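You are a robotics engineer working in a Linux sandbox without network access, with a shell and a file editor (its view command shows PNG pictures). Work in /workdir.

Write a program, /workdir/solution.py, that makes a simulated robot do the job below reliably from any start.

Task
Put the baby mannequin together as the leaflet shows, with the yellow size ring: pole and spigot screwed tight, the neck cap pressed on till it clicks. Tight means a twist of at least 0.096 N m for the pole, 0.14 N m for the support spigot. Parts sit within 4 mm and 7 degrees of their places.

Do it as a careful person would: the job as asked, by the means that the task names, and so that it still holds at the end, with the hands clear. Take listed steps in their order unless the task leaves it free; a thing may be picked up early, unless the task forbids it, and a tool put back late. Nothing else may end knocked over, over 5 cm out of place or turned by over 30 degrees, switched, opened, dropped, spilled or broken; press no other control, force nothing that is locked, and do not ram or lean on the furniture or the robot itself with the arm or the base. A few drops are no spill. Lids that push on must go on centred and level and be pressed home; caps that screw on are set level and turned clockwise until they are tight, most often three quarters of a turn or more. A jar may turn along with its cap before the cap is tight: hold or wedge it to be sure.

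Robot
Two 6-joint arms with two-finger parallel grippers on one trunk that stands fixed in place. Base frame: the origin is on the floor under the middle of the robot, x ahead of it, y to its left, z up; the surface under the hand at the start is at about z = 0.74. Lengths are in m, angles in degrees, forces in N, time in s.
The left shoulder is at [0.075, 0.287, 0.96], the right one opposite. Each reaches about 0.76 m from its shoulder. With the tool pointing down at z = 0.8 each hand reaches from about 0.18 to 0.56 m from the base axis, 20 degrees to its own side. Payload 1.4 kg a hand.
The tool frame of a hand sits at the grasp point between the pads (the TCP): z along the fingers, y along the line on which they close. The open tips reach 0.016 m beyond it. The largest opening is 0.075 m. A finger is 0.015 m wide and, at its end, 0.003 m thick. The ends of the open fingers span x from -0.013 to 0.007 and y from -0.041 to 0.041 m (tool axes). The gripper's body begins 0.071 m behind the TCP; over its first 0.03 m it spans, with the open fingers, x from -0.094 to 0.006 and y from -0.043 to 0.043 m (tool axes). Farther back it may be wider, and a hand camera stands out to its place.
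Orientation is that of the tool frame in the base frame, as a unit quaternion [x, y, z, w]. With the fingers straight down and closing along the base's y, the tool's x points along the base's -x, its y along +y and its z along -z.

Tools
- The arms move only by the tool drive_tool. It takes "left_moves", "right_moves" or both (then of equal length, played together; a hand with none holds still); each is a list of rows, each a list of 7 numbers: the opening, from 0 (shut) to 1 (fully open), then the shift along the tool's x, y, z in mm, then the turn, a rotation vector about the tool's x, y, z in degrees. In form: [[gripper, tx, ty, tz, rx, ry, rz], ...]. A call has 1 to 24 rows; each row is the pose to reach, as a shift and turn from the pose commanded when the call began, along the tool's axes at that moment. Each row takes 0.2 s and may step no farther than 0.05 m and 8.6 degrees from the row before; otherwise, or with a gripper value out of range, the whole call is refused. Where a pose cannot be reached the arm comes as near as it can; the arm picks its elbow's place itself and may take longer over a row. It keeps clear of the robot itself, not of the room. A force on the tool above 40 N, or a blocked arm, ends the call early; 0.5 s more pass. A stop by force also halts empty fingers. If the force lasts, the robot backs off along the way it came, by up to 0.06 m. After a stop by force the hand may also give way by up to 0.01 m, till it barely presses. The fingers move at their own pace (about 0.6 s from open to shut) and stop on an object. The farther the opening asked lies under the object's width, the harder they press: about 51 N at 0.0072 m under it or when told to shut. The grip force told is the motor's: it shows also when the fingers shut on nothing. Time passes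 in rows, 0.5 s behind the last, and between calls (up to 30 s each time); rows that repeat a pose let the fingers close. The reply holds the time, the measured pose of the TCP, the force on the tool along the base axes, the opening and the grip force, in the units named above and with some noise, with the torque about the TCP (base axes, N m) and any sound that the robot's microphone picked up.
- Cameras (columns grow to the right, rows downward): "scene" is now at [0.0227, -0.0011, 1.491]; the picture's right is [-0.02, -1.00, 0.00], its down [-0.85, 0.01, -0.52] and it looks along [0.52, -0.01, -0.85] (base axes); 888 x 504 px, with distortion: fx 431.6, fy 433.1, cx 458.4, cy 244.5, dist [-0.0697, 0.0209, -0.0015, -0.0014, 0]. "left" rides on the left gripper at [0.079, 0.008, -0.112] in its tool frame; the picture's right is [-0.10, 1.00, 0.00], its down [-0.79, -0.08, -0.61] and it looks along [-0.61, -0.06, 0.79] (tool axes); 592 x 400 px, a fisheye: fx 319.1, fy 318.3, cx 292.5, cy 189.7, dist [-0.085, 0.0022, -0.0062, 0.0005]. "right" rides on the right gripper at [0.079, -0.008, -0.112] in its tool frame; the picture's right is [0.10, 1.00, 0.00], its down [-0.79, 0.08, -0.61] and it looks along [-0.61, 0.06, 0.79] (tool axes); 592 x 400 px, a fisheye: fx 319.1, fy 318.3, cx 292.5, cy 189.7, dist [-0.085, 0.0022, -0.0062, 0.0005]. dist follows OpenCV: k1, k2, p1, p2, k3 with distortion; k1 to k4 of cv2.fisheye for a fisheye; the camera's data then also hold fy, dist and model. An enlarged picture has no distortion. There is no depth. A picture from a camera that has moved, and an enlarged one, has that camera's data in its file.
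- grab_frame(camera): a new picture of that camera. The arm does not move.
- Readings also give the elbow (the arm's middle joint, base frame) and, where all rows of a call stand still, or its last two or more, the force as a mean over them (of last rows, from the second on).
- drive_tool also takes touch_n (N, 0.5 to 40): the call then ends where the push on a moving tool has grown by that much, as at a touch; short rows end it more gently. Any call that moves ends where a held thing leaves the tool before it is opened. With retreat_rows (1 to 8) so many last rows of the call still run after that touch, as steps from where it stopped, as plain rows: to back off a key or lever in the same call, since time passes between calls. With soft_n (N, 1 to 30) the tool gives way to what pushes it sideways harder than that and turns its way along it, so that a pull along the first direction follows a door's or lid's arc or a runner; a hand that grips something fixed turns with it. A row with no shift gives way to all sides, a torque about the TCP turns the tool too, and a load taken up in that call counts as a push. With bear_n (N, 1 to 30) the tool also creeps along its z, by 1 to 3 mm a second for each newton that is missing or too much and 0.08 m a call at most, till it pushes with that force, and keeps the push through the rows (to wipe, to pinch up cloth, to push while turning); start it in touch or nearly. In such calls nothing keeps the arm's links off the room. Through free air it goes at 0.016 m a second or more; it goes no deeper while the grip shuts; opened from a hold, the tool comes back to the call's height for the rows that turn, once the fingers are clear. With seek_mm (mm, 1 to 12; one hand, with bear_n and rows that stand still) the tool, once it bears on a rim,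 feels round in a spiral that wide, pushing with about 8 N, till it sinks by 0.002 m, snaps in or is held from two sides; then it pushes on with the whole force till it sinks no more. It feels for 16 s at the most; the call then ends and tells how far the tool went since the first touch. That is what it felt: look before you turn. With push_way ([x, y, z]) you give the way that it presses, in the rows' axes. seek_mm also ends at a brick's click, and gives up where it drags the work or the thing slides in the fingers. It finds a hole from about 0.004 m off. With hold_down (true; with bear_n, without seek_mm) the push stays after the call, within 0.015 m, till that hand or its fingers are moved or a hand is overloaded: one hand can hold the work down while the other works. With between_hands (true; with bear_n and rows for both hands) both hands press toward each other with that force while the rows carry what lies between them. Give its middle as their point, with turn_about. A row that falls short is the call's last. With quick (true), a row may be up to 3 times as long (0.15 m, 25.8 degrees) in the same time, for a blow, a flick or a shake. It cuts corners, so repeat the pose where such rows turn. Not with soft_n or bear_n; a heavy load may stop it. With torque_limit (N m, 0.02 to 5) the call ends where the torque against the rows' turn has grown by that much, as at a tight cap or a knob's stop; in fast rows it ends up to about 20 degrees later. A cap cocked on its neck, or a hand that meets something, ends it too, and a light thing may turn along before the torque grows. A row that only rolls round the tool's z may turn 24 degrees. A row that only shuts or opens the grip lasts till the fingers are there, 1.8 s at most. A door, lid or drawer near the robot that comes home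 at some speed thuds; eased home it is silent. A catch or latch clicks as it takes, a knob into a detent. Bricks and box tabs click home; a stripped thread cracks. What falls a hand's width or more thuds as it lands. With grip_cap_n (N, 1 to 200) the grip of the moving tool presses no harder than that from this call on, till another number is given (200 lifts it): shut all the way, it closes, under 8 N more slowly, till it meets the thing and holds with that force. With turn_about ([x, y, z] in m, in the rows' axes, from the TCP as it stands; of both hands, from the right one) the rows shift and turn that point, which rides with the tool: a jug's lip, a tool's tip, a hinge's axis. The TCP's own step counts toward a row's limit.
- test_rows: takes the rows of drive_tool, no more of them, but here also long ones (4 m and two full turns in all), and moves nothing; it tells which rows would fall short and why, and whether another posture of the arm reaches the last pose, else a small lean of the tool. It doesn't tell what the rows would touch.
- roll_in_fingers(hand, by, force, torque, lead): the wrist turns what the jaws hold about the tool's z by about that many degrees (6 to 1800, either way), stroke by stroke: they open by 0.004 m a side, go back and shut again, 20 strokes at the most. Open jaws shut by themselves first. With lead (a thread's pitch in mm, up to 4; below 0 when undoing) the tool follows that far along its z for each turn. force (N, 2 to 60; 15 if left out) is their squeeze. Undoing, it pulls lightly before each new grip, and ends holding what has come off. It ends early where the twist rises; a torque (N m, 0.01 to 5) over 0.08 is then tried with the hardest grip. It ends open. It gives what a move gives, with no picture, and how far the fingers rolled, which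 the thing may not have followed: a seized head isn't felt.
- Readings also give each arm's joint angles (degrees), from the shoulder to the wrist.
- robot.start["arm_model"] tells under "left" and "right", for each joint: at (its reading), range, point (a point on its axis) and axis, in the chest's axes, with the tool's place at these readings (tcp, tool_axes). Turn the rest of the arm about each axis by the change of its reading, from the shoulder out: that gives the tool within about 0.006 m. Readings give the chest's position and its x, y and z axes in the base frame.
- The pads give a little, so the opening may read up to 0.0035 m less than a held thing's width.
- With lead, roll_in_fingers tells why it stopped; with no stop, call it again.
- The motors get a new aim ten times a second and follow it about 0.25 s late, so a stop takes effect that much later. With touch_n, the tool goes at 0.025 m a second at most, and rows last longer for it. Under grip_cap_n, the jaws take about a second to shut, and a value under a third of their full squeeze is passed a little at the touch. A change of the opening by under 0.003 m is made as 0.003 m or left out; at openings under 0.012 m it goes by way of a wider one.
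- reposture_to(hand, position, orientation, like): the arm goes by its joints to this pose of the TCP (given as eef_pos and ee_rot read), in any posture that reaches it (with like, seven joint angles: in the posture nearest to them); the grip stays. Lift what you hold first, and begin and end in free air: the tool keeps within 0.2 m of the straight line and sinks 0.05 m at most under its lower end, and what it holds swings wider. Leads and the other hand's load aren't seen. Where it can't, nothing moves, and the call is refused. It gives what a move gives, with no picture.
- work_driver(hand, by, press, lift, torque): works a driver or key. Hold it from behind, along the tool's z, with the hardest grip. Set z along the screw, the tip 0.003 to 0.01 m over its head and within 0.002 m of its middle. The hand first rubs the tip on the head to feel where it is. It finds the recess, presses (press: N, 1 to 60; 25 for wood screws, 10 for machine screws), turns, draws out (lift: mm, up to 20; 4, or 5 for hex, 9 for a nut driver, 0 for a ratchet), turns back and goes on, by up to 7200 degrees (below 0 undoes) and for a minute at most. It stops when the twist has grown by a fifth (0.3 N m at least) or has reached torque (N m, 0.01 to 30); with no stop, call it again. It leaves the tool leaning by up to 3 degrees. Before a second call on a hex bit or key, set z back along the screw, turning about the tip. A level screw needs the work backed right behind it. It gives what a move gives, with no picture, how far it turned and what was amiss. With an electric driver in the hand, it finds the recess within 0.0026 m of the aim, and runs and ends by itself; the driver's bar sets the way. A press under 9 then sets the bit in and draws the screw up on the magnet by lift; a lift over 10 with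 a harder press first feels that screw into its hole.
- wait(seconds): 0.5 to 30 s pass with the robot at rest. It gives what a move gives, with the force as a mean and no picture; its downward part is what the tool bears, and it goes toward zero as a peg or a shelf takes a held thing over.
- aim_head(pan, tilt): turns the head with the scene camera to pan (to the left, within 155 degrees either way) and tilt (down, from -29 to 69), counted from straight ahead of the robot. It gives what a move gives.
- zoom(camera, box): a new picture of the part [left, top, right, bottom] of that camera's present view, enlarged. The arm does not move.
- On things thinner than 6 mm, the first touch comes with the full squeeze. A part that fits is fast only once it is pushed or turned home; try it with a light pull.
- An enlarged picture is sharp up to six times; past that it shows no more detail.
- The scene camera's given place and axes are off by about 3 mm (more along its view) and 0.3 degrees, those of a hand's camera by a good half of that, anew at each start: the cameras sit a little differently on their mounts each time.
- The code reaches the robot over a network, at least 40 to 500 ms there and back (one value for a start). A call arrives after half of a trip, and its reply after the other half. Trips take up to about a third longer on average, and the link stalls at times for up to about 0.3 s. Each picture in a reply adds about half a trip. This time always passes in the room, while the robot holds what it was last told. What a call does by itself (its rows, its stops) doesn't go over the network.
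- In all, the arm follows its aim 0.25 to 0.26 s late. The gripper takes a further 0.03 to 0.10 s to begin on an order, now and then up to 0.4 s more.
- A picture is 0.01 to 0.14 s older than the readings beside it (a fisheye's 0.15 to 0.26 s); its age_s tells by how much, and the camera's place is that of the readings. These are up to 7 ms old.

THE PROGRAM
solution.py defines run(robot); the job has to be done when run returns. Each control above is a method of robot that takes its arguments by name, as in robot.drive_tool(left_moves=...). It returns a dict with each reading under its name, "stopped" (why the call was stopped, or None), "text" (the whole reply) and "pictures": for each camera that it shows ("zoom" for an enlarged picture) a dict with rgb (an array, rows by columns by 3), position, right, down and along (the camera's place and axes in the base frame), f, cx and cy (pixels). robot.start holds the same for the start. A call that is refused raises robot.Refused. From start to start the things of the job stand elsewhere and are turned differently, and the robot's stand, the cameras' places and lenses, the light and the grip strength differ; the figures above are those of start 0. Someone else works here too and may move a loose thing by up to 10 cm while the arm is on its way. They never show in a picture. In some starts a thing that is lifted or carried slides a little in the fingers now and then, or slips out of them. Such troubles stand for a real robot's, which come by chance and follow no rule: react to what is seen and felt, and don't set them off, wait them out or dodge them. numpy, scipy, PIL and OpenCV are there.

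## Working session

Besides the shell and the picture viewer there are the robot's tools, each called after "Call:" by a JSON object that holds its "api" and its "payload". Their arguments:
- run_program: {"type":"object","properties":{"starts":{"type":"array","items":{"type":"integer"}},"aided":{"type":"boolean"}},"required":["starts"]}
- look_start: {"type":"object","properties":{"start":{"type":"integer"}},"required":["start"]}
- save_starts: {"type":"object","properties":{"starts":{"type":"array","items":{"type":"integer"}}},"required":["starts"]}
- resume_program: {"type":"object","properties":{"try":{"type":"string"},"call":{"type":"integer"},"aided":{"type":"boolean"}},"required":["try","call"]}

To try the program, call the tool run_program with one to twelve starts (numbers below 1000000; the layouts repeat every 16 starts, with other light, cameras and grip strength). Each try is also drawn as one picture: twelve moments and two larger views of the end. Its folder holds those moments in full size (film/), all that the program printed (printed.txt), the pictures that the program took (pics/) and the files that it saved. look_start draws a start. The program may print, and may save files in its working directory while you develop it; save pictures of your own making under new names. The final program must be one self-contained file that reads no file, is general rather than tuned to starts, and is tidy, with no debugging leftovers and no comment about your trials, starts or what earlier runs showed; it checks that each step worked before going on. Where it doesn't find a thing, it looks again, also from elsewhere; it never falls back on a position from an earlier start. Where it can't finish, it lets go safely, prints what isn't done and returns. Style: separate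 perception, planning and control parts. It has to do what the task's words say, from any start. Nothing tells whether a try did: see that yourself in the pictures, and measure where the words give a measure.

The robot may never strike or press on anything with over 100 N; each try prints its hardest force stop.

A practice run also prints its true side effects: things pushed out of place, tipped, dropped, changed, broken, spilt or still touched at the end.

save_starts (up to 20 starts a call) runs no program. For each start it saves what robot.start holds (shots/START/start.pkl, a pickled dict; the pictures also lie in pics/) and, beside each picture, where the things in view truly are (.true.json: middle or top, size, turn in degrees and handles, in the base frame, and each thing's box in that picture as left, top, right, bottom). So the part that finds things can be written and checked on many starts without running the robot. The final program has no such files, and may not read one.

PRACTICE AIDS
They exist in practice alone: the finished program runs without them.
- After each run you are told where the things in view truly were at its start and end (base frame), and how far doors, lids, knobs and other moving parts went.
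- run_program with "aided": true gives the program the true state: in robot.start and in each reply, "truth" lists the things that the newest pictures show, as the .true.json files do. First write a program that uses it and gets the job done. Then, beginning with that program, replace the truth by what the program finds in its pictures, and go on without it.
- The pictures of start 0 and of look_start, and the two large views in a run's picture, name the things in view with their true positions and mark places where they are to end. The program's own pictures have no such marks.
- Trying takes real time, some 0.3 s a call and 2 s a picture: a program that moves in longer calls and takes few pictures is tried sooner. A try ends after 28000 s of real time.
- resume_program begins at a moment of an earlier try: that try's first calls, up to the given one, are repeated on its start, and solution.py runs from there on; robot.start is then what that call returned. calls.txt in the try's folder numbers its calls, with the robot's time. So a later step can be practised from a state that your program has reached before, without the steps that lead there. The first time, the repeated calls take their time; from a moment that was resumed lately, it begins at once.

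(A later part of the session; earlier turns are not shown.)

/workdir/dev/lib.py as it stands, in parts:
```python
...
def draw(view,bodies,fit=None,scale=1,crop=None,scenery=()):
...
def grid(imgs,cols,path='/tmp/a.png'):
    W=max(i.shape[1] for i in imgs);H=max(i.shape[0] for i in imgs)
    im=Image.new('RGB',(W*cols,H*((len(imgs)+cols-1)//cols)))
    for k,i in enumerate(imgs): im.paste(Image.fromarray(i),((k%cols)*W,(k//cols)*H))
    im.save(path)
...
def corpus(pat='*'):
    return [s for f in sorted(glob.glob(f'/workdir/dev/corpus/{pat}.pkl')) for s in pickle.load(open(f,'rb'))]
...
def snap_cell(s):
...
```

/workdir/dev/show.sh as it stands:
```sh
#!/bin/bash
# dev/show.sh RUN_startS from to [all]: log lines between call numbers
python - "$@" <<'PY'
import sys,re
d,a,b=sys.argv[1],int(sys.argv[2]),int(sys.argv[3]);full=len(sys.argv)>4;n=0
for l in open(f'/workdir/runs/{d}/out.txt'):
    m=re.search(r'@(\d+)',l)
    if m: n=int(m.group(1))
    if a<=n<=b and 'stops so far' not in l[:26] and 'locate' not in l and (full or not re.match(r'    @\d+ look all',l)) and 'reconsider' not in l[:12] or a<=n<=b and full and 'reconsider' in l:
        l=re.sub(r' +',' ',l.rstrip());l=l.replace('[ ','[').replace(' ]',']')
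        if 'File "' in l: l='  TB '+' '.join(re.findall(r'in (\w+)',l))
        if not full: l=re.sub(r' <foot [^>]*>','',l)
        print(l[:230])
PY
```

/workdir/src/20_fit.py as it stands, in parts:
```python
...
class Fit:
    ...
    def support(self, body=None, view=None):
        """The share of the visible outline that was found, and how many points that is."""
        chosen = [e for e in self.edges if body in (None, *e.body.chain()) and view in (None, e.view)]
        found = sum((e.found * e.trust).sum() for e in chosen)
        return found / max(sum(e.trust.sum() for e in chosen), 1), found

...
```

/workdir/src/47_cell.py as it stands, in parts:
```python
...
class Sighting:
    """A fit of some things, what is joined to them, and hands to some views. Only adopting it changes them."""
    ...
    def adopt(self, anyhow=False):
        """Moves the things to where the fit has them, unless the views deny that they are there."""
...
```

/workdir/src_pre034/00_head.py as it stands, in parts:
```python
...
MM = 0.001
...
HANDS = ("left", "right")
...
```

```bash
cd /workdir && cat dev/lib.py; cat dev/sub.py; cat src/46_find.py
```

```text
import glob,os,pickle,json,time,sys
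import numpy as np
from PIL import Image
np.set_printoptions(precision=3,suppress=True,linewidth=170)
for _f in sorted(glob.glob('/workdir/src/*.py')): exec(compile(open(_f).read(),_f,'exec'))
def loadpic(path):
    p=json.load(open(path[:-4]+'.json'));p={k:(np.array(v) if isinstance(v,list) else v) for k,v in p.items()}
    p['rgb']=np.array(Image.open(path).convert('RGB'));return p
def mkview(p,*a):
    v=View(p,*a);v.rgb=p['rgb'];return v
def draw(view,bodies,fit=None,scale=1,crop=None,scenery=()):
    img=cv2.resize(view.rgb,None,fx=scale,fy=scale,interpolation=cv2.INTER_CUBIC);allp=[]
    for b in bodies:
        es=[e for e in fit.edges if e.view is view and e.body is b] if fit else [Edges(view,b,list(bodies)+list(scenery),.002,300)]
        for e in es:
            if not e.count: continue
            P=view.project(apply(b.world(),e.local));allp.append(P);fo=e.found if fit else np.ones(len(P))
            for p,f in zip(P,fo): cv2.circle(img,tuple(int(x) for x in ((p+.5)*scale-.5)*16),14,(0,255,0) if f>.4 else (255,0,0),-1,cv2.LINE_AA,4)
    if crop and allp:
        P=np.concatenate(allp);c=(P.min(0)+P.max(0))/2*scale
        img=cv2.getRectSubPix(img,crop,(float(int(c[0])),float(int(c[1]))))
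    return img
def grid(imgs,cols,path='/tmp/a.png'):
    W=max(i.shape[1] for i in imgs);H=max(i.shape[0] for i in imgs)
    im=Image.new('RGB',(W*cols,H*((len(imgs)+cols-1)//cols)))
    for k,i in enumerate(imgs): im.paste(Image.fromarray(i),((k%cols)*W,(k//cols)*H))
    im.save(path)
NAMES={'mannequin foot':'foot','cover ring':'cover','yellow size ring':'yellow','hip piece':'hip','waist piece':'waist','chest piece':'chest','neck piece':'neck','mannequin arm':'arm','pole':'pole','support spigot':'spigot','neck cap':'cap','peg board':'board','arm holder':'holder','blue size ring':'blue'}
class Fake:
    def __init__(s,start): s.start=start
def note(*a): print(*a)
def layout_truth(s):
    out=[]
    for f in glob.glob(f'/workdir/shots/{s}/pics/*.true.json'):
        d=json.load(open(f))
        for t in (d if isinstance(d,list) else d['things']):
            if t['name'] in NAMES and not any(o['name']==t['name'] and o['centre']==t['centre'] for o in out): out.append(t)
    return out
def fake_cell(s,rng):
    c=Cell(Fake(pickle.load(open(f'/workdir/shots/{s}/start.pkl','rb'))))
    for t in layout_truth(s):
        n=NAMES[t['name']]
        if n=='arm': rest=RESTS[n][0 if t['tilt']>101 else 6 if t['tilt']<80 else rng.choice([3,9])];yaw=rng.uniform(0,6.3)
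        elif n in('pole','spigot'): rest=RESTS[n][0];yaw=rng.uniform(0,6.3)
        else: rest=RESTS[n][0];yaw=t['yaw']*DEG
        c.things.append(Body(n,SHAPES[n],pose(rot(UP*yaw),(*t['centre'][:2],0))@rest))
    return c
SURVEYS={int(d.split('start')[1]):d for d in glob.glob('/workdir/runs/02[89]_start*')}
def load_survey(n):
    s=pickle.load(open(SURVEYS[n]+'/survey.pkl','rb'));s['start']=pickle.load(open(SURVEYS[n]+'/start.pkl','rb'));return s
VOL=np.array(list(itertools.product((.24,.85),(-.58,.7),(.74,.88))))
def scene_view(s):
    v=View(s['frame']['pictures']['scene']);v.sharpen(VOL,[t['pictures']['zoom'] for t in s['tiles']]);v.rgb=rgb_of(v);return v
def err(b,tr):
    ts=[t for t in tr if NAMES[t['name']]==b.name]
    if not ts: return '-'
    t=min(ts,key=lambda t:norm(t['centre']-b.middle()));e=(b.middle()-t['centre'])/MM;w=SYMMETRY.get(b.name,0)
    return f"e{norm(e[:2]):.0f},{e[2]:.0f} t{np.degrees(angle(b.world()[:3,2],UP))-t['tilt']:.0f}"+(f" y{np.degrees(wrap(yaw_of(b.world())-t['yaw']*DEG,2*np.pi/w)):.0f}" if w else '')
def offline_cell(s):
    c=Cell(Fake(s['start']))
    for h in c.hands: h.read(s['parked'])
    v=scene_view(s);v.screens=[Body(b.name,b.shape,b.world()) for h in c.hands for b in h.bodies()];return c,v
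def rgb_of(v):
    w,b,g=cv2.split(v.tones)[:3];m=b-g/3;return (np.exp(cv2.merge([m+w/2,m+g,m-w/2]))-10).clip(0,255).astype(np.uint8)
class Replay:
    def __init__(s,d): s.d=d;s.start=d['start'];s.pic={'scene':d['frame']}
    def grab_frame(s,camera): return s.pic[camera]
def offline_survey(n,hands=True):
    s=load_survey(n);r=Replay(s);c=Cell(r)
    for h in c.hands: h.read(s['parked'])
    def overview():
        v=c.view();v.sharpen(c.WORKPLACE,[t['pictures']['zoom'] for t in s['tiles']]);v.rgb=rgb_of(v);return v
    c.overview=overview;views=[c.survey()];c.first=list(c.things)
    if hands:
        for h in c.hands:
            mounted=False
            for name,reading,f in s['hands']:
                if name!=h.name: continue
                for x in c.hands: x.read(reading)
                r.pic[name]=f;mounted=mounted or c.find_mount(h);v=c.locate(h)
                if v: v.rgb=f['pictures'][name]['rgb'];views.append(v)
            for x in c.hands: x.read(s['parked'])
    return c,views
def brief(bodies,tr,every=False):
    msg=''
    for b in bodies:
        e=err(b,tr);nums=[abs(float(x)) for x in __import__('re').findall(r'-?\d+',e)]
        if every or b.name in LYING or b.marks[0]<.6 or b.marks[1]<.4 or (nums and (nums[0]>12 or max(nums[1:])>3)): msg+=f' | {b.name} {" ".join(str(int(100*m)) for m in b.marks)} {e}'
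    return msg+f' ({len(bodies)})'
def known_cell(L):
    things,table,hands,head=pickle.load(open(f'/workdir/dev/known/{L}.pkl','rb'));s=load_survey(32+L);c=Cell(Fake(s['start']))
    c.things=[Body(n,SHAPES[n],T) for n,T in things];c.head=Frame(head);c.table=t=Table.__new__(Table);vars(t).update(table)
    t.points=np.dstack([np.moveaxis(np.indices(t.SIZE),0,-1)*t.CELL+t.CORNER,np.full(t.SIZE,TABLE_Z)])
    for b in c.things: b.surface()
    for h,(e,m) in zip(c.hands,hands): h.errors,h.mount=e,m;h.read(s['parked'])
    return c
_h=open('/workdir/dev/harness.py').read()
exec(_h[_h.index('def truth('):_h.index('def finish(')])
def report(*a): pass
class Quiet:
    n=0;truth=None;time=0;Refused=Exception
    def __init__(s,start): s.start=start
Fake.truth=Replay.truth=None
def state(path):
    path=glob.glob('/workdir/runs/'+path+'*.pkl')[0]
    job=Assembly(Quiet(pickle.load(open(os.path.dirname(path)+'/start.pkl','rb'))));restore(job,pickle.load(open(path,'rb')));return job
def corpus(pat='*'):
    return [s for f in sorted(glob.glob(f'/workdir/dev/corpus/{pat}.pkl')) for s in pickle.load(open(f,'rb'))]
_starts={}
def snap_cell(s):
    if s['run'] not in _starts: _starts[s['run']]=pickle.load(open(f"/workdir/runs/{s['run']}/start.pkl",'rb'))
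    c=Cell(Quiet(_starts[s['run']]));c.head=Frame(s['head']);c.things=[Body(n,SHAPES[n],T) for n,T,*_ in s['things']]
    fr={h.name:h.tool for h in c.hands};fr.update(dict(enumerate(c.things)));fr['head']=c.head
    for b,(_,_,sp,par) in zip(c.things,s['things']): b.spread=sp.copy();b.parent=fr.get(par)
    for h,(v,load) in zip(c.hands,s['hands']):
        vars(h).update({k:(float(x) if k=='width' else x.copy()) for k,x in v.items()});h.load=fr.get(load);h._place()
    views=[]
    for f,T,par in s['views']:
        v=mkview(loadpic(f),T,fr[par]);hand=next((h for h in c.hands if h.name==par),None)
        v.screens=[b for h in c.hands for b in h.bodies() if not(h is hand and (b is h.camera or b.name=='link'))];views.append(v)
    return c,views,[c.things[i] for i in s['sought']],[h for h in c.hands if h.name in s['with_hands']]
def sub(p,*pairs):
    p='/workdir/'+p;s=open(p).read()
    for a,b in pairs:
        assert s.count(a)==1,(p,a,s.count(a));s=s.replace(a,b)
    open(p,'w').write(s)
def cut(p,a,b,new):
    p='/workdir/'+p;s=open(p).read();assert s.count(a)==1,(a,s.count(a));i=s.index(a);j=s.index(b,i) if b else len(s);open(p,'w').write(s[:i]+new+s[j:])

# ======================================================================================
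# Perception: finding the things
# ======================================================================================

# For each material, the range of warmth, brightness and greenness in which it shows, the table's being zero.
LOOKS = np.array([[(-0.15, 0.14), (-1.3, 0.6), (-0.1, 0.1)], [(0.41, 0.68), (-0.8, 0.9), (-0.04, 0.12)],
                  [(0.93, 1.8), (-1.2, 0.5), (-0.12, 0.14)], [(0.7, 2.6), (-1.2, 0.8), (0.17, 0.9)],
                  [(-1.2, -0.21), (-1.6, 0.2), (-0.25, 0.02)], [(0.7, 1.0), (-0.7, 0.6), (-0.04, 0.15)],
                  [(0.15, 0.42), (-3, -0.15), (-0.08, 0.05)], [(0.14, 0.41), (-1.3, 1.2), (-0.06, 0.05)],
                  [(0.27, 0.48), (-0.3, 0.9), (-0.05, 0.05)], [(9, 9), (9, 9), (9, 9)]], np.float32)
BLUR = np.array([0.07, 0.25, 0.04], np.float32)
# How far glare widens these ranges downward and upward.
GLARE = np.array([(0.2, 0, 0), (0, 0, 0.1)], np.float32)
# How well a spot counts as explained by each material, whatever it looks like.
CREDIT = np.array([0, 0.4, 0.4, 0.4, 0.4, 0.4, 0.4, 0.6, 0.9, 0.75])


def disc(cells):
    return cv2.getStructuringElement(cv2.MORPH_ELLIPSE, (int(cells) | 1,) * 2)


class Table:
    """A map of the table's top: how far in from its edge each spot is, and where clutter lies."""
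    CELL, SIZE, CORNER = 0.004, (350, 500), np.array([0.0, -1.0])

    def __init__(self, view):
        spots = np.moveaxis(np.indices(self.SIZE), 0, -1) * self.CELL + self.CORNER
        self.points = np.dstack([spots, np.full(self.SIZE, TABLE_Z)])
        tones = view.sample(view.project(self.points))[..., :3]
        middle = (np.abs(spots - (0.55, 0)) < (0.2, 0.45)).all(-1)
        plain = (np.abs(tones - np.median(tones[middle], 0)) < (0.13, 0.7, 0.06)).all(-1).astype(np.uint8)
        _, patches, sizes, _ = cv2.connectedComponentsWithStats(cv2.morphologyEx(plain, cv2.MORPH_OPEN, disc(7)))
        large = (patches > 0) & (sizes[patches, cv2.CC_STAT_AREA] * self.CELL ** 2 > 0.008)
        top = cv2.fillConvexPoly(np.zeros_like(plain), cv2.convexHull(cv2.findNonZero(large.astype(np.uint8))), 1)
        self.inside = self.CELL * np.subtract(*(cv2.distanceTransform(m, cv2.DIST_L2, 5) for m in (top, 1 - top)))
        self.clutter = np.zeros(self.SIZE, bool)

    def index(self, points):
        cells = ((points[..., :2] - self.CORNER) / self.CELL).round().astype(int)
        return tuple(np.moveaxis(cells.clip(0, np.array(self.SIZE) - 1), -1, 0))

    def mark_clutter(self, evidence):
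        """Takes for clutter the unknown patches in a view that are wider than any small part."""
        spots, shown = evidence.spots(self.points)
        strange = shown & np.isinf(evidence.depth[spots]) & (evidence.likeness[spots, TABLE] < 0.4)
        cores = cv2.erode((strange | (self.inside < 0.01)).astype(np.uint8), disc(0.1 / self.CELL))
        self.clutter = cv2.dilate(cores & (self.inside > 0.02), disc(0.13 / self.CELL)) > 0

    def relief(self, bodies, highest=0.02):
        """The height of the table and of the things on it, as far as these are flat."""
        heights = np.full(self.SIZE, TABLE_Z)
        for body in bodies:
            if body.name in FLAT or highest > 0.02:
                points = apply(body.world(), cloud(body.shape))
                points = points[points[:, 2] < TABLE_Z + highest]
                np.maximum.at(heights, self.index(points), points[:, 2])
        return heights

    def unknown_heights(self):
        """How high things of unknown shape may reach: on the clutter and beside the table."""
        beside = (self.inside < 0.02) & (self.points[..., 0] > self.points[self.inside > 0, 0].min() + 0.09)
        return np.where(beside & (self.inside < -0.01), TABLE_Z + 0.12, (self.clutter | beside) * (TABLE_Z + 0.04))

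    def spare(self, bodies):
        """How far each spot is from these things, from the clutter and from the edge."""
        free = (self.relief(bodies, 1.0) == TABLE_Z) & ~self.clutter
        return np.minimum(self.CELL * cv2.distanceTransform(free.astype(np.uint8), cv2.DIST_L2, 5), self.inside + 0.01)

    def hideouts(self, search):
        """Points of the table where a thing may lie that a search has not found."""
        unknown = (self.inside > 0.01) & ~self.clutter & (self.relief(search.known, 1.0) == TABLE_Z)
        for evidence in search.evidence:
            spots, shown = evidence.spots(self.points)
            unknown &= ~(shown & np.isinf(evidence.depth[spots]) & (evidence.likeness[spots, TABLE] > 0.6))
        unknown = cv2.erode((unknown & (self.points[..., 0] < 0.78)).astype(np.uint8), disc(3)) > 0
        return self.points[unknown] + UP * 0.01


class Evidence:
    """What each spot of a view looks like, and how well the things known so far explain it."""

    def __init__(self, view, table, known):
        self.view, self.eye, self.step = view, view.eye(), max(2, int(view.f[0] / 450))
        self.size = view.size // self.step
        whole = view.tones[:self.size[1] * self.step, :self.size[0] * self.step]
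        tones = cv2.resize(whole, self.size.tolist(), interpolation=cv2.INTER_AREA).reshape(-1, 4)
        pixels = np.indices(self.size[::-1])[::-1].reshape(2, -1).T * self.step + (self.step - 1) / 2
        self.rays = view.rays(pixels)
        self.ground = self.eye + self.rays * ((TABLE_Z - self.eye[2]) / np.minimum(self.rays[:, 2:], -1e-3))
        cells = table.index(self.ground)
        self.on_table = (table.inside[cells] > 0.006) & ~table.clutter[cells] & view.shows(pixels)
        self.depth, self.material = np.full(len(pixels), np.inf), np.where(self.on_table, TABLE, OTHER)
        for body in view.screens + list(known):
            self.add(body)
        bare = tones[self.material == TABLE, :3] if (self.material == TABLE).any() else tones[:, :3]
        glare, tones = tones[:, 3:], tones[:, :3] - np.median(bare, 0)
        self.likeness = np.stack([(np.minimum(tones - low + glare * GLARE[0], high - tones + glare * GLARE[1])
                                   / BLUR + 0.5).clip(0, 1).prod(1) for low, high in LOOKS.transpose(0, 2, 1)], 1)

    def add(self, body):
        back = inv(body.world())
        depth, face = body.shape.cast(apply(back, self.eye), self.rays @ back[:3, :3].T)
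        nearer = depth < self.depth
        self.depth[nearer], self.material[nearer] = depth[nearer], body.shape.material[face[nearer]]

    def spots(self, points):
        pixels = self.view.project(points)
        shown = self.view.shows(pixels, self.step)
        column, row = np.moveaxis((pixels * shown[..., None] + 0.5).astype(int) // self.step, -1, 0)
        return row * self.size[0] + column, shown

    def surplus(self, spots, material):
        """How much better a material would explain these spots than what is thought to be there."""
        present = self.material[spots]
        return self.likeness[spots, material] - np.maximum(self.likeness[spots, present], CREDIT[present])

    def weigh(self, points, areas, material):
        """For each set of points, the area by which they explain the view better, and the area that shows."""
        (spots, shown), depth = self.spots(points), norm(points - self.eye)
        areas = (((self.eye - points) * areas).sum(-1) / depth).clip(0) * (shown & (depth < self.depth[spots]))
        return (areas * self.surplus(spots, material)).sum(1), areas.sum(1)


@functools.cache
def sample_of(shape, count=220):
    """Points on the outside of a shape, their areas as vectors, and their materials; the shape shows an area of 1."""
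    points, faces = shape.surface(count)
    seen = np.zeros(count, bool)
    for way in unit(np.array(list(itertools.product((-1, 0.1, 1), repeat=3)))):
        eye = shape.centre + way
        seen |= shape.cast(eye, unit(points - eye))[0] > norm(points - eye) - 1e-4
    return points[seen], shape.normals[faces[seen]] * 4 / seen.sum(), shape.material[faces[seen]]


class Search:
    """Looks in some views for things that the known ones do not explain."""

    def __init__(self, views, table, known):
        self.views, self.table, self.known = views, table, list(known)
        self.evidence = [Evidence(view, table, known) for view in views]
        self.random = np.random.default_rng(len(views))

    def weigh(self, shape, T):
        if len(T) > 200:
            return np.concatenate([self.weigh(shape, part) for part in np.array_split(T, len(T) // 200 + 1)], 1)
        points, areas, material = sample_of(shape)
        points, areas = (a @ np.swapaxes(T[:, :3, :3], 1, 2) for a in (points, areas))
        return np.sum([e.weigh(points + T[:, None, :3, 3], areas, material) for e in self.evidence], 0)

    def _settle(self, shape, R, middles, relief, eyes):
        """Poses with these axes that slide along their lines of sight till they rest on something."""
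        spokes = (sample_of(shape)[0] - shape.centre).astype(np.float32) @ np.swapaxes(R, 1, 2).astype(np.float32)
        for _ in range(2):
            points = middles[:, None].astype(np.float32) + spokes
            clearance = (points[..., 2] - relief[self.table.index(points)]).min(1)
            middles = middles - (middles - eyes) * (clearance / (middles - eyes)[:, 2])[:, None]
        return poses(R, middles - R @ shape.centre)

    def _seeds(self, shape, count):
        """Points at table level, and the eyes that see the shape's main colour there."""
        material, rows = np.bincount(shape.material, shape.areas).argmax(), []
        for e in self.evidence:
            spots = np.flatnonzero(e.on_table & (e.ground[:, 0] < 0.95))
            spots = spots[e.surplus(spots, material) > 0.45]
            rows.append(np.c_[e.ground[spots], np.tile(e.eye, (len(spots), 1))])
        rows = np.concatenate(rows)
        return np.hsplit(self.random.choice(rows, count) if len(rows) else rows, 2)

    def _likelihood(self, name, T):
        """How likely a thing is to rest in these poses: the lower, the likelier, and on the table only."""
        middles = T[:, :3, :3] @ SHAPES[name].centre + T[:, :3, 3]
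        raised = (middles[:, 2] - apply(RESTS[name][0], SHAPES[name].centre)[2]).clip(0) / SHAPES[name].radius
        return (self.table.inside[self.table.index(middles)] > -0.008) / (1 + 0.25 * raised)

    @staticmethod
    def _distinct(name, T, worth, count, apart):
        """The best poses, but none that differs little from a better one, and not all at one place."""
        shape, ways, R = SHAPES[name], SYMMETRY.get(name, 0), T[:, :3, :3]
        facing = R[:, :, 0] if ways == 1 else (R[:, :, 0, None] * R[:, None, :, 0]).reshape(-1, 9) * (ways > 0)
        marks = np.c_[(R @ shape.centre + T[:, :3, 3]) / shape.radius, R[:, :, 2], facing]
        worth, keep = worth.copy(), []
        while worth.max() > 0 and len(keep) < count:
            keep.append(worth.argmax())
            gaps = marks - marks[keep[-1]]
            worth *= (norm(gaps) > apart) * np.where(norm(gaps[:, :3]) < 1.5, 1 - 1.2 / count, 1)
        return keep

    def guesses(self, name, tilted):
        """The poses that explain the most: as the thing usually rests, or tilted anyhow."""
        shape, random = SHAPES[name], self.random
        relief = cv2.erode(self.table.relief(self.known), disc(3))
        middles, eyes = self._seeds(shape, 3000 if tilted else 1500)
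        middles = middles + random.normal(0, 0.5 * shape.radius, middles.shape) * random.random((len(middles), 1)) * (1, 1, 0)
        rests = random.choice(np.array(RESTS[name])[:, :3, :3], len(middles))
        R = rotations(UP, random.uniform(0, 2 * np.pi, len(middles))) @ rests
        if tilted and len(R):
            R[::2] = Rotation.random(len(R[::2]), random).as_matrix()
        T, worth = np.zeros((0, 4, 4)), np.zeros(0)
        for size, count in zip(np.geomspace(1, 0.05, 20), np.geomspace(200, 30, 20)):
            if not len(R):
                return []
            tries = self._settle(shape, R, middles, relief, eyes)
            T, worth = np.r_[T, tries], np.r_[worth, self.weigh(shape, tries)[0] * self._likelihood(name, tries)]
            keep = self._distinct(name, T, worth, count, (0.2 if tilted else 0.03) + size / 2)
            T, worth, eyes, copies = T[keep], worth[keep], self.evidence[0].eye, np.repeat(T[keep], 6, 0)
            turns = random.normal(0, 0.4 * size, (len(copies), 3)) * (tilted, tilted, 1)
            R = rotations(EX, turns[:, 0]) @ rotations(EY, turns[:, 1]) @ rotations(UP, turns[:, 2]) @ copies[:, :3, :3]
            middles = copies[:, :3, :3] @ shape.centre + copies[:, :3, 3]
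            middles[:, :2] += random.normal(0, 0.3 * size * shape.radius, (len(R), 2))
        keep = self._distinct(name, T, worth, *((12, 0.5) if tilted else (6, 0.06)))
        return [T[k] for k in keep if worth[k] > 0.4 * worth.max()]

    def judge(self, name, T, tilted):
        """Fits a guess to the edges: how good it then is, and the thing."""
        body = Body(name, SHAPES[name], T)
        if tilted:
            body.loosen((4, 4, 2), 8)
        else:
            body.T[2, 3] = TABLE_Z
            body.loosen((8, 8, 0.2), (0.1, 0.1, 10))
        fit = Fit(self.views, [body], [Prior(body, body.spread)], self.known, max(4 * MM, 0.12 * body.shape.radius), 70)
        body.surface()
        body.spread = fit.spread_of(body) + body.slack() / 16
        gain, shown = self.weigh(body.shape, body.T[None])[:, 0] + 1e-9
        mark(body, fit.support()[0], gain / shown, shown)
        sure = fit.support()[0] * (gain > 0.2 * shown) * (gain > (0.3 * min(len(self.views), 3) if tilted else 0.06))
        return sure ** 2 * gain / shown ** 0.5 * self._likelihood(name, body.T[None])[0], sure, gain, body

    def gather(self, names, least=0.55):
        """Finds a thing for each name, the surest first, and gives the names that are left."""
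        names, anyhow = list(names), False
        while names:
            offers, left = [], len(names)
            for name in dict.fromkeys(names):
                tilted = anyhow or name in LYING
                offers += [self.judge(name, T, tilted) for T in self.guesses(name, tilted)]
            passed = set()
            for _, sure, gain, body in sorted(offers, key=lambda offer: -offer[0]):
                if sure > least and body.name in names and body.name not in passed:
                    passed.add(body.name)
                    if self.weigh(body.shape, body.T[None])[0, 0] > 0.75 * gain:
                        names.remove(body.name)
                        self.add(body)
            if len(names) == left and (anyhow or set(names) <= set(LYING)):
                break
            anyhow = len(names) == left
        return names

    def add(self, body):
        self.known.append(body)
        for evidence in self.evidence:
            evidence.add(body)
```

```bash
cd /workdir && for s in 64 68 69 74 75 76 77 79; do echo "== $s"; grep -E "pressed|HEARD.*(click|snap)" runs/033_start$s/out.txt | cut -c1-150 | head -12; done; for s in 64 68 69 74 75 76 77 79; do echo "== $s"; grep -E "stroke" runs/033_start$s/out.txt | cut -c1-90 | awk '{print}' | tail -12 | grep -B1 -E "0\.[23][0-9]" ; done
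```

```text
== 64
  @1122 pressed 7 [ -1.81  -1.33 -10.39] of 9 [-2.47 -2.13  4.43]
  @1123 pressed 10 [ -1.94  -0.99 -11.91] of 9 [-1.81 -1.78  8.83]
    HEARD heard: snap
  @1124 pressed 13 [ -2.91  -1.29 -14.41] of 9 [-1.49 -1.02 12.19]
== 68
  @1239 pressed 7 [-1.78 -1.7  -9.24] of 9 [-1.34  0.13  6.58]
  @1240 pressed 10 [ -2.81  -2.34 -10.07] of 9 [-1.82  0.22 10.28]
    HEARD heard: snap
  @1241 pressed 13 [ -2.93  -2.05 -12.52] of 9 [-1.1   0.44 13.25]
== 69
  @1022 pressed 7 [ -0.02   0.12 -10.21] of 9 [-2.63  1.04  4.58]
  @1023 pressed 10 [  0.62   0.22 -11.74] of 9 [-2.37  1.05  8.56]
    HEARD heard: snap
  @1024 pressed 13 [  1.34  -0.02 -14.04] of 9 [-1.7   0.12 12.26]
== 74
  @1122 pressed 7 [ -0.4   -1.27 -11.49] of 9 [-0.46 -0.76  6.73]
  @1123 pressed 10 [  0.15  -1.44 -13.53] of 9 [-1.87 -2.51  8.39]
    HEARD heard: snap
  @1124 pressed 13 [  0.16  -2.21 -15.35] of 9 [-1.18 -1.07 13.06]
== 75
  @1059 pressed 7 [-0.73  0.09 -9.01] of 9 [-0.45 -0.81  8.42]
    HEARD heard: snap
  @1060 pressed 10 [ -1.77  -0.7  -10.85] of 9 [-1.43 -1.69 10.2 ]
== 76
  @954 pressed 7 [  0.95  -0.2  -10.73] of 9 [-0.85  0.13  5.57]
  @955 pressed 10 [  0.75  -0.09 -12.69] of 9 [-1.99  0.45  8.75]
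    HEARD heard: snap
  @956 pressed 13 [  1.18   0.62 -14.87] of 9 [-1.98  0.84 12.12]
== 77
  @1079 pressed 7 [ -0.89  -0.04 -10.2 ] of 9 [-2.31  0.97  5.49]
  @1080 pressed 10 [ -0.63  -0.3  -11.19] of 9 [-1.66  0.83  9.81]
    HEARD heard: snap
  @1081 pressed 13 [ -0.2   -0.52 -13.68] of 9 [-1.24  0.88 13.08]
== 79
  @1169 pressed 7 [-7.85  1.02 -5.75] of 9 [-1.82 -1.39  5.18]
  @1170 pressed 10 [-11.5   -0.14  -8.56] of 9 [-1.9  -2.35  8.28]
  @1171 pressed 13 [-16.17   0.05  -7.72] of 9 [-0.2  -0.46 12.35]
  @1172 pressed 16 [-18.48  -0.39 -10.51] of 9 [-0.1  -0.53 16.04]
  @1173 pressed 19 [-21.75  -0.68 -12.08] of 9 [ 0.76  0.25 18.57]
  @1174 pressed 22 [-27.02  -0.94 -15.19] of 9 [ 0.25  0.   21.05]
  @1175 pressed 26 [-33.36  -0.49 -16.34] of 9 [-0.09 -0.65 23.08]
  @1176 pressed 30 [-33.73  -0.54 -19.96] of 9 [ 0.3 -0.2  2.2]
== 64
  stroke 3.9 [0.08 0.04 0.07 0.07 0.08] 17.0 50.9 <pole [392 -20 796] y-126 t0 err [4.3 1.
  stroke 4.28 [0.44 0.26 0.36] 17.0 50.9 <pole [392 -20 795] y0 t0 err [4.3 1.1 5.1] t0> <
== 68
  stroke 3.91 [0.04 0.03 0.06 0.02 0.06] 17.0 52.8 <pole [412 153 796] y-150 t0 err [-1.9 
  stroke 4.29 [0.26 0.42 0.28] 17.0 53.4 <pole [412 153 795] y-25 t0 err [-1.8 -2.7  4.8] 
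--
  stroke 3.9 [0.05 0.02 0.04 0.05 0.06] 24.4 53.5 <spigot [413 153 845] y-164 t0 err [-2.8
  stroke 4.41 [0.05 0.28 0.61 0.55] 24.3 53.0 <spigot [413 153 845] y-28 t0 err [-2.8 -1.6
== 69
  stroke 3.91 [0.05 0.05 0.03 0.07 0.04] 17.1 58.7 <pole [455 121 796] y116 t0 err [-2.5 -
  stroke 4.29 [0.3  0.3  0.23] 17.1 59.3 <pole [455 121 795] y-118 t0 err [-2.8 -5.5  5.3]
== 74
  stroke 3.91 [0.1  0.02 0.01 0.1  0.05] 17.3 54.9 <pole [404  99 796] y144 t0 err [-0.7 -
  stroke 4.29 [0.4  0.34 0.37] 16.9 55.1 <pole [404  99 795] y-90 t0 err [-0.9 -4.1  5. ] 
== 75
  stroke 3.91 [ 0.05  0.02  0.05  0.07 -0.01] 17.0 60.1 <pole [381   4 796] y116 t0 err [-
  stroke 4.29 [0.3  0.41 0.33] 16.8 60.1 <pole [381   4 795] y-118 t0 err [-0.5 -4.9  5.3]
--
  stroke 3.9 [0.04 0.05 0.08 0.06 0.07] 24.4 59.9 <spigot [382   4 845] y-140 t0 err [-1.4
  stroke 4.54 [0.06 0.22 0.59 0.61 0.68] 24.4 60.3 <spigot [382   4 845] y-5 t0 err [-1.2 
== 76
  stroke 3.81 [0.1  0.04 0.03 0.03 0.04] 17.0 57.4 <pole [478 180 796] y140 t0 err [ 3.3 -
  stroke 4.31 [0.11 0.37 0.32 0.38] 17.0 58.0 <pole [478 180 795] y-89 t0 err [ 3.4 -7.5  
--
  stroke 3.82 [0.05 0.06 0.07 0.04 0.06] 24.4 58.2 <spigot [478 180 845] y-153 t0 err [ 3.
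  stroke 4.32 [0.06 0.25 0.62 0.54] 24.4 57.9 <spigot [479 180 845] y-20 t0 err [ 3.  -7.1
== 77
  stroke 3.78 [0.07 0.03 0.05 0.05] 16.9 60.0 <pole [461 163 796] y73 t0 err [-6.2 -2.8  4
  stroke 4.32 [0.04 0.41 0.31 0.25] 17.0 59.9 <pole [461 163 795] y-123 t0 err [-6.2 -2.9 
--
  stroke 3.82 [0.04 0.09 0.05 0.05 0.06] 24.3 60.1 <spigot [461 163 845] y159 t0 err [-5.9
  stroke 4.32 [0.05 0.31 0.63 0.65] 24.3 60.1 <spigot [461 163 844] y-66 t0 err [-6.  -3.6
== 79
  stroke 3.91 [0.06 0.04 0.03 0.02 0.04] 17.3 53.4 <pole [383  50 796] y-149 t0 err [-4.3 
  stroke 4.29 [0.4  0.2  0.29] 16.9 53.1 <pole [383  50 795] y-23 t0 err [-4.5 -2.3  5. ] 
--
  stroke 3.91 [0.11 0.03 0.06 0.07 0.04] 24.3 52.9 <spigot [384  51 845] y2 t0 err [-4.8 -
  stroke 4.41 [0.09 0.25 0.62 0.66] 24.3 52.4 <spigot [384  51 845] y137 t0 err [-4.7 -3.4
```

```bash
cd /workdir && dev/show.sh 033_start79 1140 1185 | cut -c1-260
```

```text
 @1141 look* DENIED all 0.37 r0.5 cap [0.57, 0.26] n100 d3.3/12.8 <cap [385 57 1161] y-168 t7 err [-11.6 -9.1 -2.3] t0> foot [0.41, 0.18] n66 d4.4/0.8
 @1141 hover [-0.01 1.54 9.34] of 9 [0.4 0.8 -1.]
 @1154 look* DENIED all 0.41 r0.6 cap [0.56, 0.32] n106 d3.4/3.9 <cap [381 58 1161] y-165 t7 err [-9.5 -10.5 -2.5] t0> foot [0.47, 0.27] n82 d4.8/1.1
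 @1154 hover [1.42 -2.04 9.19] of 9 [0.7 1.2 0.2]
 @1159 look* DENIED all 0.41 r0.4 cap [0.54, 0.37] n106 d6.2/5.1 <cap [382 56 1159] y-165 t6 err [-5.6 -3.9 0.] t4> foot [0.44, 0.29] n82 d7.5/2.1
 @1159 hover [2.7 -0.27 7.68] of 9 [-1.1 -0.8 -1.5]
 @1162 lowered [-4.7 -0.41 -2.23] of 9 [-2. -2. 0.5]
 @1163 stirred [-3.97 -1.53 -1.56] of 9 [0.7 0.5 4.1]
 @1164 stirred [-6.26 -1.53 -3.13] of 9 [-0.7 -2.7 4.3]
 @1165 slid 0 [-4.75 -0.28 -0.94] of 9 [2. 2.8 3.3]
 @1166 slid 1 [-5.16 0.59 -2.41] of 9 [-2.7 -3.8 -1.1]
 @1167 slid 2 [-2.23 -2.55 -2.24] of 9 [1.1 1.3 4.4]
 @1168 slid 3 [-3.03 1.9 -3.84] of 9 [-2.1 -0.5 4.4]
 @1169 pressed 7 [-7.85 1.02 -5.75] of 9 [-1.82 -1.39 5.18]
 @1170 pressed 10 [-11.5 -0.14 -8.56] of 9 [-1.9 -2.35 8.28]
 HEARD stopped in row 10 (right hand): the arm was blocked; the commanded pose is now the measured one
 @1171 pressed 13 [-16.17 0.05 -7.72] of 9 [-0.2 -0.46 12.35]
 HEARD stopped in row 11 (right hand): the arm was blocked; the commanded pose is now the measured one
 @1172 pressed 16 [-18.48 -0.39 -10.51] of 9 [-0.1 -0.53 16.04]
 HEARD stopped in row 12 (right hand): the arm was blocked; the commanded pose is now the measured one
 @1173 pressed 19 [-21.75 -0.68 -12.08] of 9 [0.76 0.25 18.57]
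 HEARD stopped in row 14 (right hand): the arm was blocked; the commanded pose is now the measured one
 @1174 pressed 22 [-27.02 -0.94 -15.19] of 9 [0.25 0. 21.05]
 HEARD stopped in row 16 (right hand): the arm was blocked; the commanded pose is now the measured one
 @1175 pressed 26 [-33.36 -0.49 -16.34] of 9 [-0.09 -0.65 23.08]
 HEARD stopped in row 16 (right hand): the arm was blocked; the commanded pose is now the measured one
 @1176 pressed 30 [-33.73 -0.54 -19.96] of 9 [0.3 -0.2 2.2]
PRINT The cap: a pose is out of reach.
  TB line np solve
===== trouble @1184 sim 2468 real 4094 cpu 347
ABORTED
END sim 2467.8 real 4094 cpu 347 MB 657 {'drive_tool': (729, 2764), 'aim_head': (1, 1), 'grab_frame': (176, 320), 'zoom': (278, 523)}
```

```bash
cd /workdir && cat dev/show.sh; grep -n -E "@(110[0-9]|11[1-6][0-9]) " runs/033_start79/out.txt | cut -c1-330; ls runs/033_start79/*.jpg | tail -22
```

```text
#!/bin/bash
# dev/show.sh RUN_startS from to [all]: log lines between call numbers
python - "$@" <<'PY'
import sys,re
d,a,b=sys.argv[1],int(sys.argv[2]),int(sys.argv[3]);full=len(sys.argv)>4;n=0
for l in open(f'/workdir/runs/{d}/out.txt'):
    m=re.search(r'@(\d+)',l)
    if m: n=int(m.group(1))
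    if a<=n<=b and 'stops so far' not in l[:26] and 'locate' not in l and (full or not re.match(r'    @\d+ look all',l)) and 'reconsider' not in l[:12] or a<=n<=b and full and 'reconsider' in l:
        l=re.sub(r' +',' ',l.rstrip());l=l.replace('[ ','[').replace(' ]',']')
        if 'File "' in l: l='  TB '+' '.join(re.findall(r'in (\w+)',l))
        if not full: l=re.sub(r' <foot [^>]*>','',l)
        print(l[:230])
PY
423:  @1101 lowered [-1.98 -0.16 -4.11] of 22 [-2.3 -2.3  0. ]
424:  @1102 stirred [  2.11   3.62 -16.92] of 22 [1.5 2.6 1.6]
425:  @1103 slid 0 [  0.99   0.15 -20.67] of 22 [2.1 1.9 2.8]
426:    @1107 look all 0.62 r0.8 neck [0.65, 0.62, 0.0] n127 d0.5/0.3 <neck [ 381   52 1114] y-164 t1 err [-4.7 -1.9  1.2] t0> foot [0.48, 0.34, 0.74] n85 d0.2/0.1 <foot [380  51 756] y117 t0 err [-4.8 -2.4  1.7] t1>
427:    @1107 look all 0.64 r0.8 neck [0.64, 0.7, 0.0] n132 d0.7/0.5 <neck [ 381   52 1114] y-164 t1 err [-4.7 -1.8  1.3] t1> foot [0.58, 0.65, 0.75] n220 d0.4/0.1 <foot [380  51 756] y117 t0 err [-4.8 -2.2  1.7] t1>
429:  @1107 seen True [ -0.38   0.59 -20.77] of 22 [-1.6 -0.4 -1.2]
430:    @1111 look all 0.68 r1.4 neck [0.68, 0.8] n105 d1.5/1.2 <neck [ 381   52 1114] y-164 t0 err [-5.3 -1.7  1.5] t1> foot [0.66, 0.7] n204 d0.1/0.1 <foot [380  51 756] y117 t0 err [-4.8 -2.2  1.7] t1>
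431:    @1111 look all 0.68 r1.4 neck [0.68, 0.8] n105 d1.5/0.8 <neck [ 381   52 1114] y-164 t0 err [-5.4 -1.7  1.5] t1> foot [0.66, 0.72] n203 d0.3/0.1 <foot [380  51 756] y117 t0 err [-4.5 -2.1  1.7] t1>
434:===== cap1 @1111 sim 2305 real 3797 cpu 341
435:plan cap @1118 cpu342 2.23 ['r w24 t55'] True [ 376   50 1126]
436:    @1121 look all 0.75 r0.9 cap [0.77, 0.69] n187 d0.4/0.4 <cap [ 552 -486  753] y167 t0 err [-4.6 -3.4  0.4] t0>
437:    @1124 look all 0.76 r1.8 cap [0.75, 0.76] n176 d0.3/0.1 <cap [ 552 -486  753] y167 t0 err [-4.8 -3.2  0.6] t0>
440:    @1131 look all 0.77 r0.7 cap [0.71, 0.85] n136 d0.2/1.0 <cap [ 554 -486  796] y167 t0 err [-5.1 -3.6  0.1] t1>
441:plan cap @1131 cpu343 0.46 ['r w24 t55'] True [ 376   50 1126]
442:    @1136 look all 0.51 r1.7 cap [0.55, 0.27, 0.0] n98 d9.5/6.7 <cap [ 380   57 1171] y-168 t1 err [-7.9 -8.3 -0.8] t6> foot [0.55, 0.52, 0.69] n176 d0.4/0.0 <foot [380  51 756] y117 t0 err [-5.1 -2.5  1.8] t1>
443:    @1136 look* all 0.51 r1.7 cap [0.55, 0.24, 0.0] n95 d12.8/8.1 <cap [ 380   57 1171] y-168 t1 err [-10.6 -10.5  -0.5] t7> foot [0.55, 0.53, 0.69] n177 d0.6/0.0 <foot [380  51 756] y117 t0 err [-4.7 -2.5  1.8] t1>
444:    @1141 look all 0.46 r0.1 cap [0.57, 0.3] n102 d0.3/2.3 <cap [ 385   57 1161] y-168 t7 err [-8.8 -7.3 -2. ] t0> foot [0.52, 0.46] n100 d0.3/0.1 <foot [380  51 756] y117 t0 err [-4.9 -2.4  1.8] t1>
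445:    @1141 look* DENIED all 0.37 r0.5 cap [0.57, 0.26] n100 d3.3/12.8 <cap [ 385   57 1161] y-168 t7 err [-11.6  -9.1  -2.3] t0> foot [0.41, 0.18] n66 d4.4/0.8 <foot [380  51 756] y117 t0 err [-2.5 -6.1  2.1] t1>
446:  @1141 hover [-0.01  1.54  9.34] of 9 [ 0.4  0.8 -1. ]
447:    @1154 look all 0.48 r0.2 cap [0.53, 0.32] n102 d0.2/0.5 <cap [ 381   58 1161] y-165 t7 err [-7.6 -7.8 -2. ] t0> foot [0.53, 0.54] n110 d0.4/0.0 <foot [380  51 756] y117 t0 err [-4.6 -2.7  1.8] t1>
448:    @1154 look* DENIED all 0.41 r0.6 cap [0.56, 0.32] n106 d3.4/3.9 <cap [ 381   58 1161] y-165 t7 err [ -9.5 -10.5  -2.5] t0> foot [0.47, 0.27] n82 d4.8/1.1 <foot [380  51 756] y117 t0 err [-0.2 -3.2  2.2] t1>
449:  @1154 hover [ 1.42 -2.04  9.19] of 9 [0.7 1.2 0.2]
450:    @1159 look all 0.46 r0.0 cap [0.52, 0.27] n94 d0.3/1.1 <cap [ 382   56 1159] y-165 t6 err [-7.9 -7.8 -1.5] t1> foot [0.53, 0.52] n114 d0.1/0.1 <foot [380  51 756] y117 t0 err [-4.7 -2.6  1.8] t1>
451:    @1159 look* DENIED all 0.41 r0.4 cap [0.54, 0.37] n106 d6.2/5.1 <cap [ 382   56 1159] y-165 t6 err [-5.6 -3.9  0. ] t4> foot [0.44, 0.29] n82 d7.5/2.1 <foot [380  51 756] y117 t0 err [ 2.  -6.1  2.1] t1>
452:  @1159 hover [ 2.7  -0.27  7.68] of 9 [-1.1 -0.8 -1.5]
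453:  @1162 lowered [-4.7  -0.41 -2.23] of 9 [-2.  -2.   0.5]
454:  @1163 stirred [-3.97 -1.53 -1.56] of 9 [0.7 0.5 4.1]
455:  @1164 stirred [-6.26 -1.53 -3.13] of 9 [-0.7 -2.7  4.3]
456:  @1165 slid 0 [-4.75 -0.28 -0.94] of 9 [2.  2.8 3.3]
457:  @1166 slid 1 [-5.16  0.59 -2.41] of 9 [-2.7 -3.8 -1.1]
458:  @1167 slid 2 [-2.23 -2.55 -2.24] of 9 [1.1 1.3 4.4]
459:  @1168 slid 3 [-3.03  1.9  -3.84] of 9 [-2.1 -0.5  4.4]
460:  @1169 pressed 7 [-7.85  1.02 -5.75] of 9 [-1.82 -1.39  5.18]
runs/033_start79/1049_arm_foot.jpg
runs/033_start79/1062_arm_foot.jpg
runs/033_start79/1066_arm_foot.jpg
runs/033_start79/1076_neck.jpg
runs/033_start79/1079_neck.jpg
runs/033_start79/1085_neck.jpg
runs/033_start79/1090_neck_foot.jpg
runs/033_start79/1094_neck_foot.jpg
runs/033_start79/1098_neck_foot.jpg
runs/033_start79/1107_neck_foot.jpg
runs/033_start79/1111_neck_foot.jpg
runs/033_start79/1121_cap.jpg
runs/033_start79/1124_cap.jpg
runs/033_start79/1131_cap.jpg
runs/033_start79/1136_cap_foot.jpg
runs/033_start79/1136_cap_foot_wide.jpg
runs/033_start79/1141_cap_foot.jpg
runs/033_start79/1141_cap_foot_wide.jpg
runs/033_start79/1154_cap_foot.jpg
runs/033_start79/1154_cap_foot_wide.jpg
runs/033_start79/1159_cap_foot.jpg
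runs/033_start79/1159_cap_foot_wide.jpg
```

View /workdir/runs/033_start79/1136_cap_foot.jpg

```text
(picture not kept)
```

```bash
cd /workdir && export OMP_NUM_THREADS=1 OPENBLAS_NUM_THREADS=1; cat > /tmp/v1.py <<'EOF'
import sys;sys.path.insert(0,'/workdir/dev')
from lib import *
def note(*a): pass
name=sys.argv[1];imgs=[]
for run in sys.argv[2:]:
    k=0
    for s in corpus('033_start'+run):
        held=[i for i in s['sought'] if s['things'][i][3] in HANDS]
        if not held or s['things'][held[0]][0]!=name or len(s['sought'])<2: continue
        c,views,sought,hands=snap_cell(s);b=c.things[held[0]]
        sg=Sighting(c,views,sought,hands,s['reach'],0,1.5*MM);sg.adopt(True)
        im=draw(views[1],[b],sg.fit);cv2.putText(im,f"{run}@{s['n']} {sg.fit.support(b,views[1])[0]:.2f}",(5,20),0,.7,(255,255,0),2);imgs.append(im);k+=1
        if k>=1: break
grid(imgs,3)
EOF
python /tmp/v1.py pole 64 68 69 74 75 76
```

```text
(no output)
```

View /tmp/a.png

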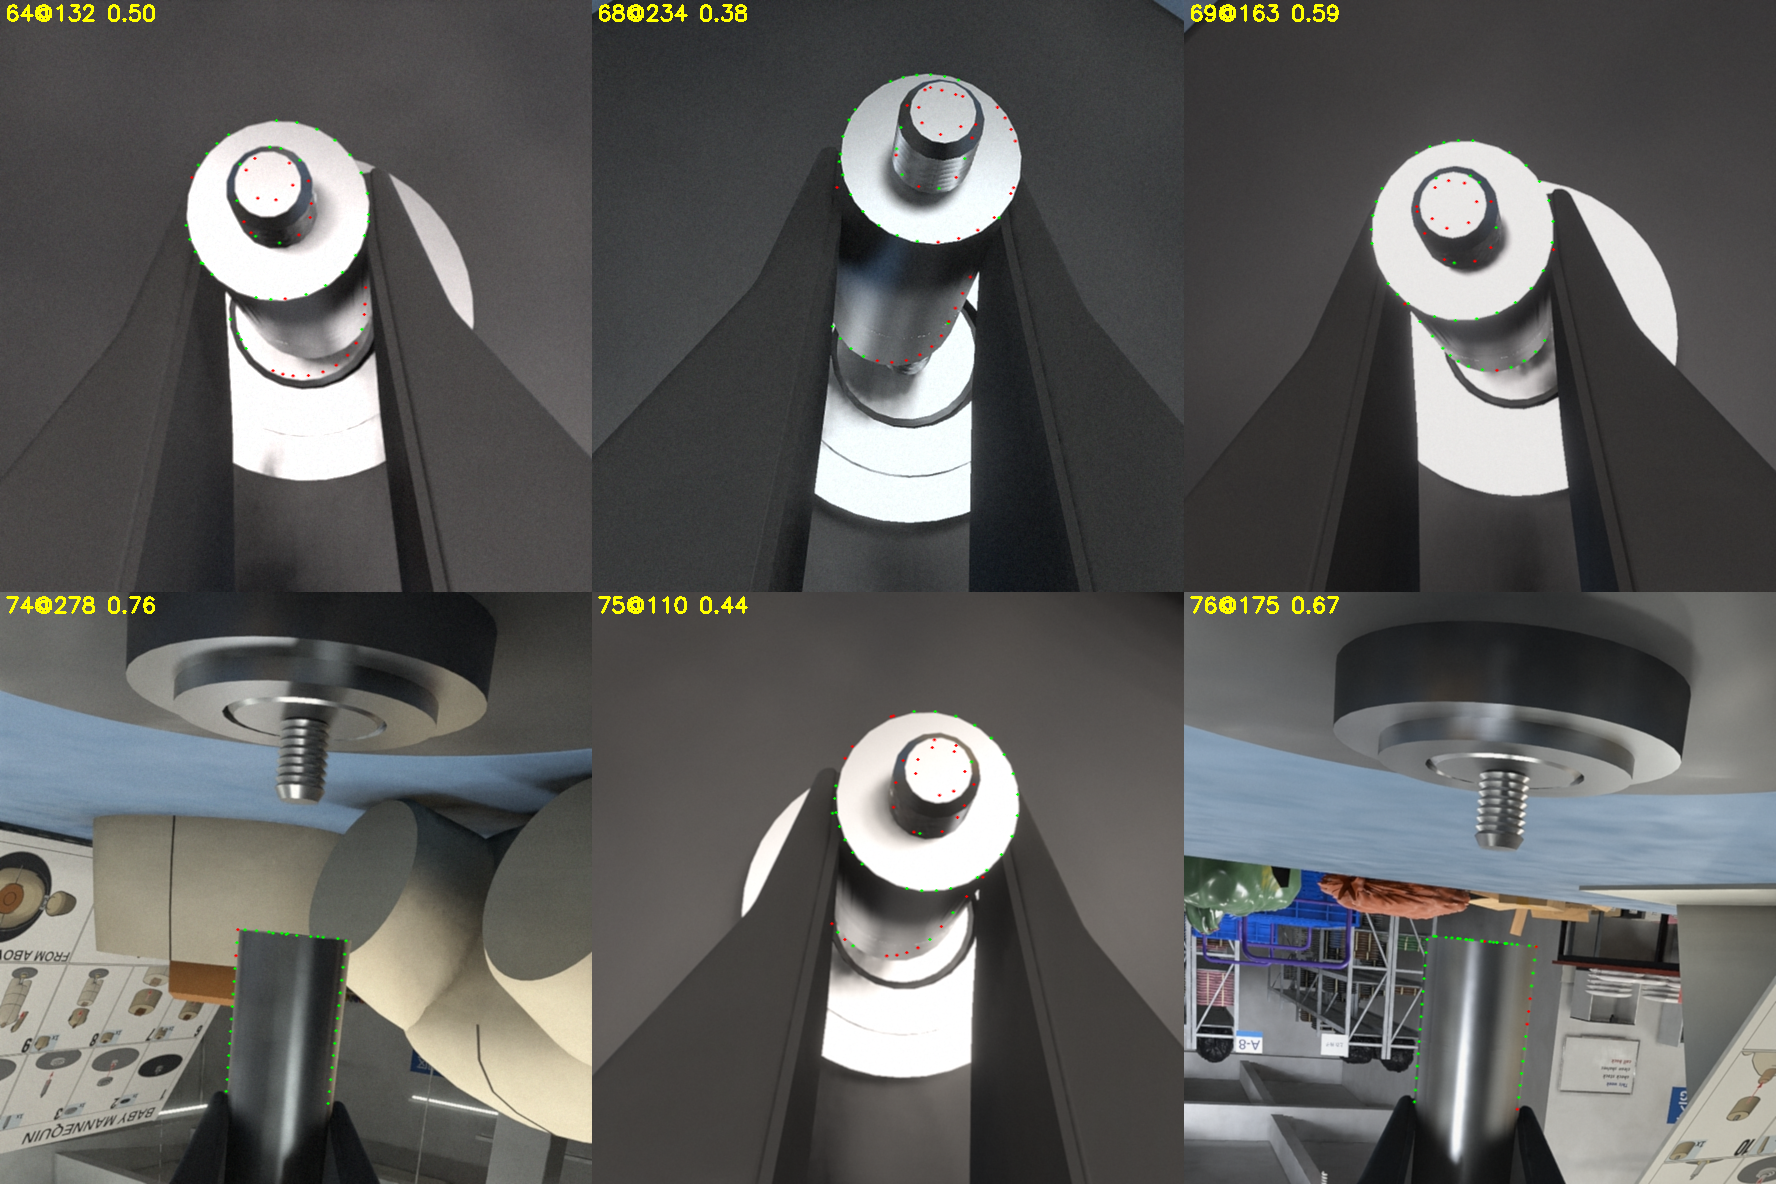

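```bash
cd /workdir && export OMP_NUM_THREADS=1 OPENBLAS_NUM_THREADS=1; python /tmp/v1.py spigot 64 68 69 74 75 76 77 79; cp /tmp/a.png /tmp/b.png; python /tmp/v1.py cap 64 68 69 74 75 76 77 79
```

```text
(no output)
```

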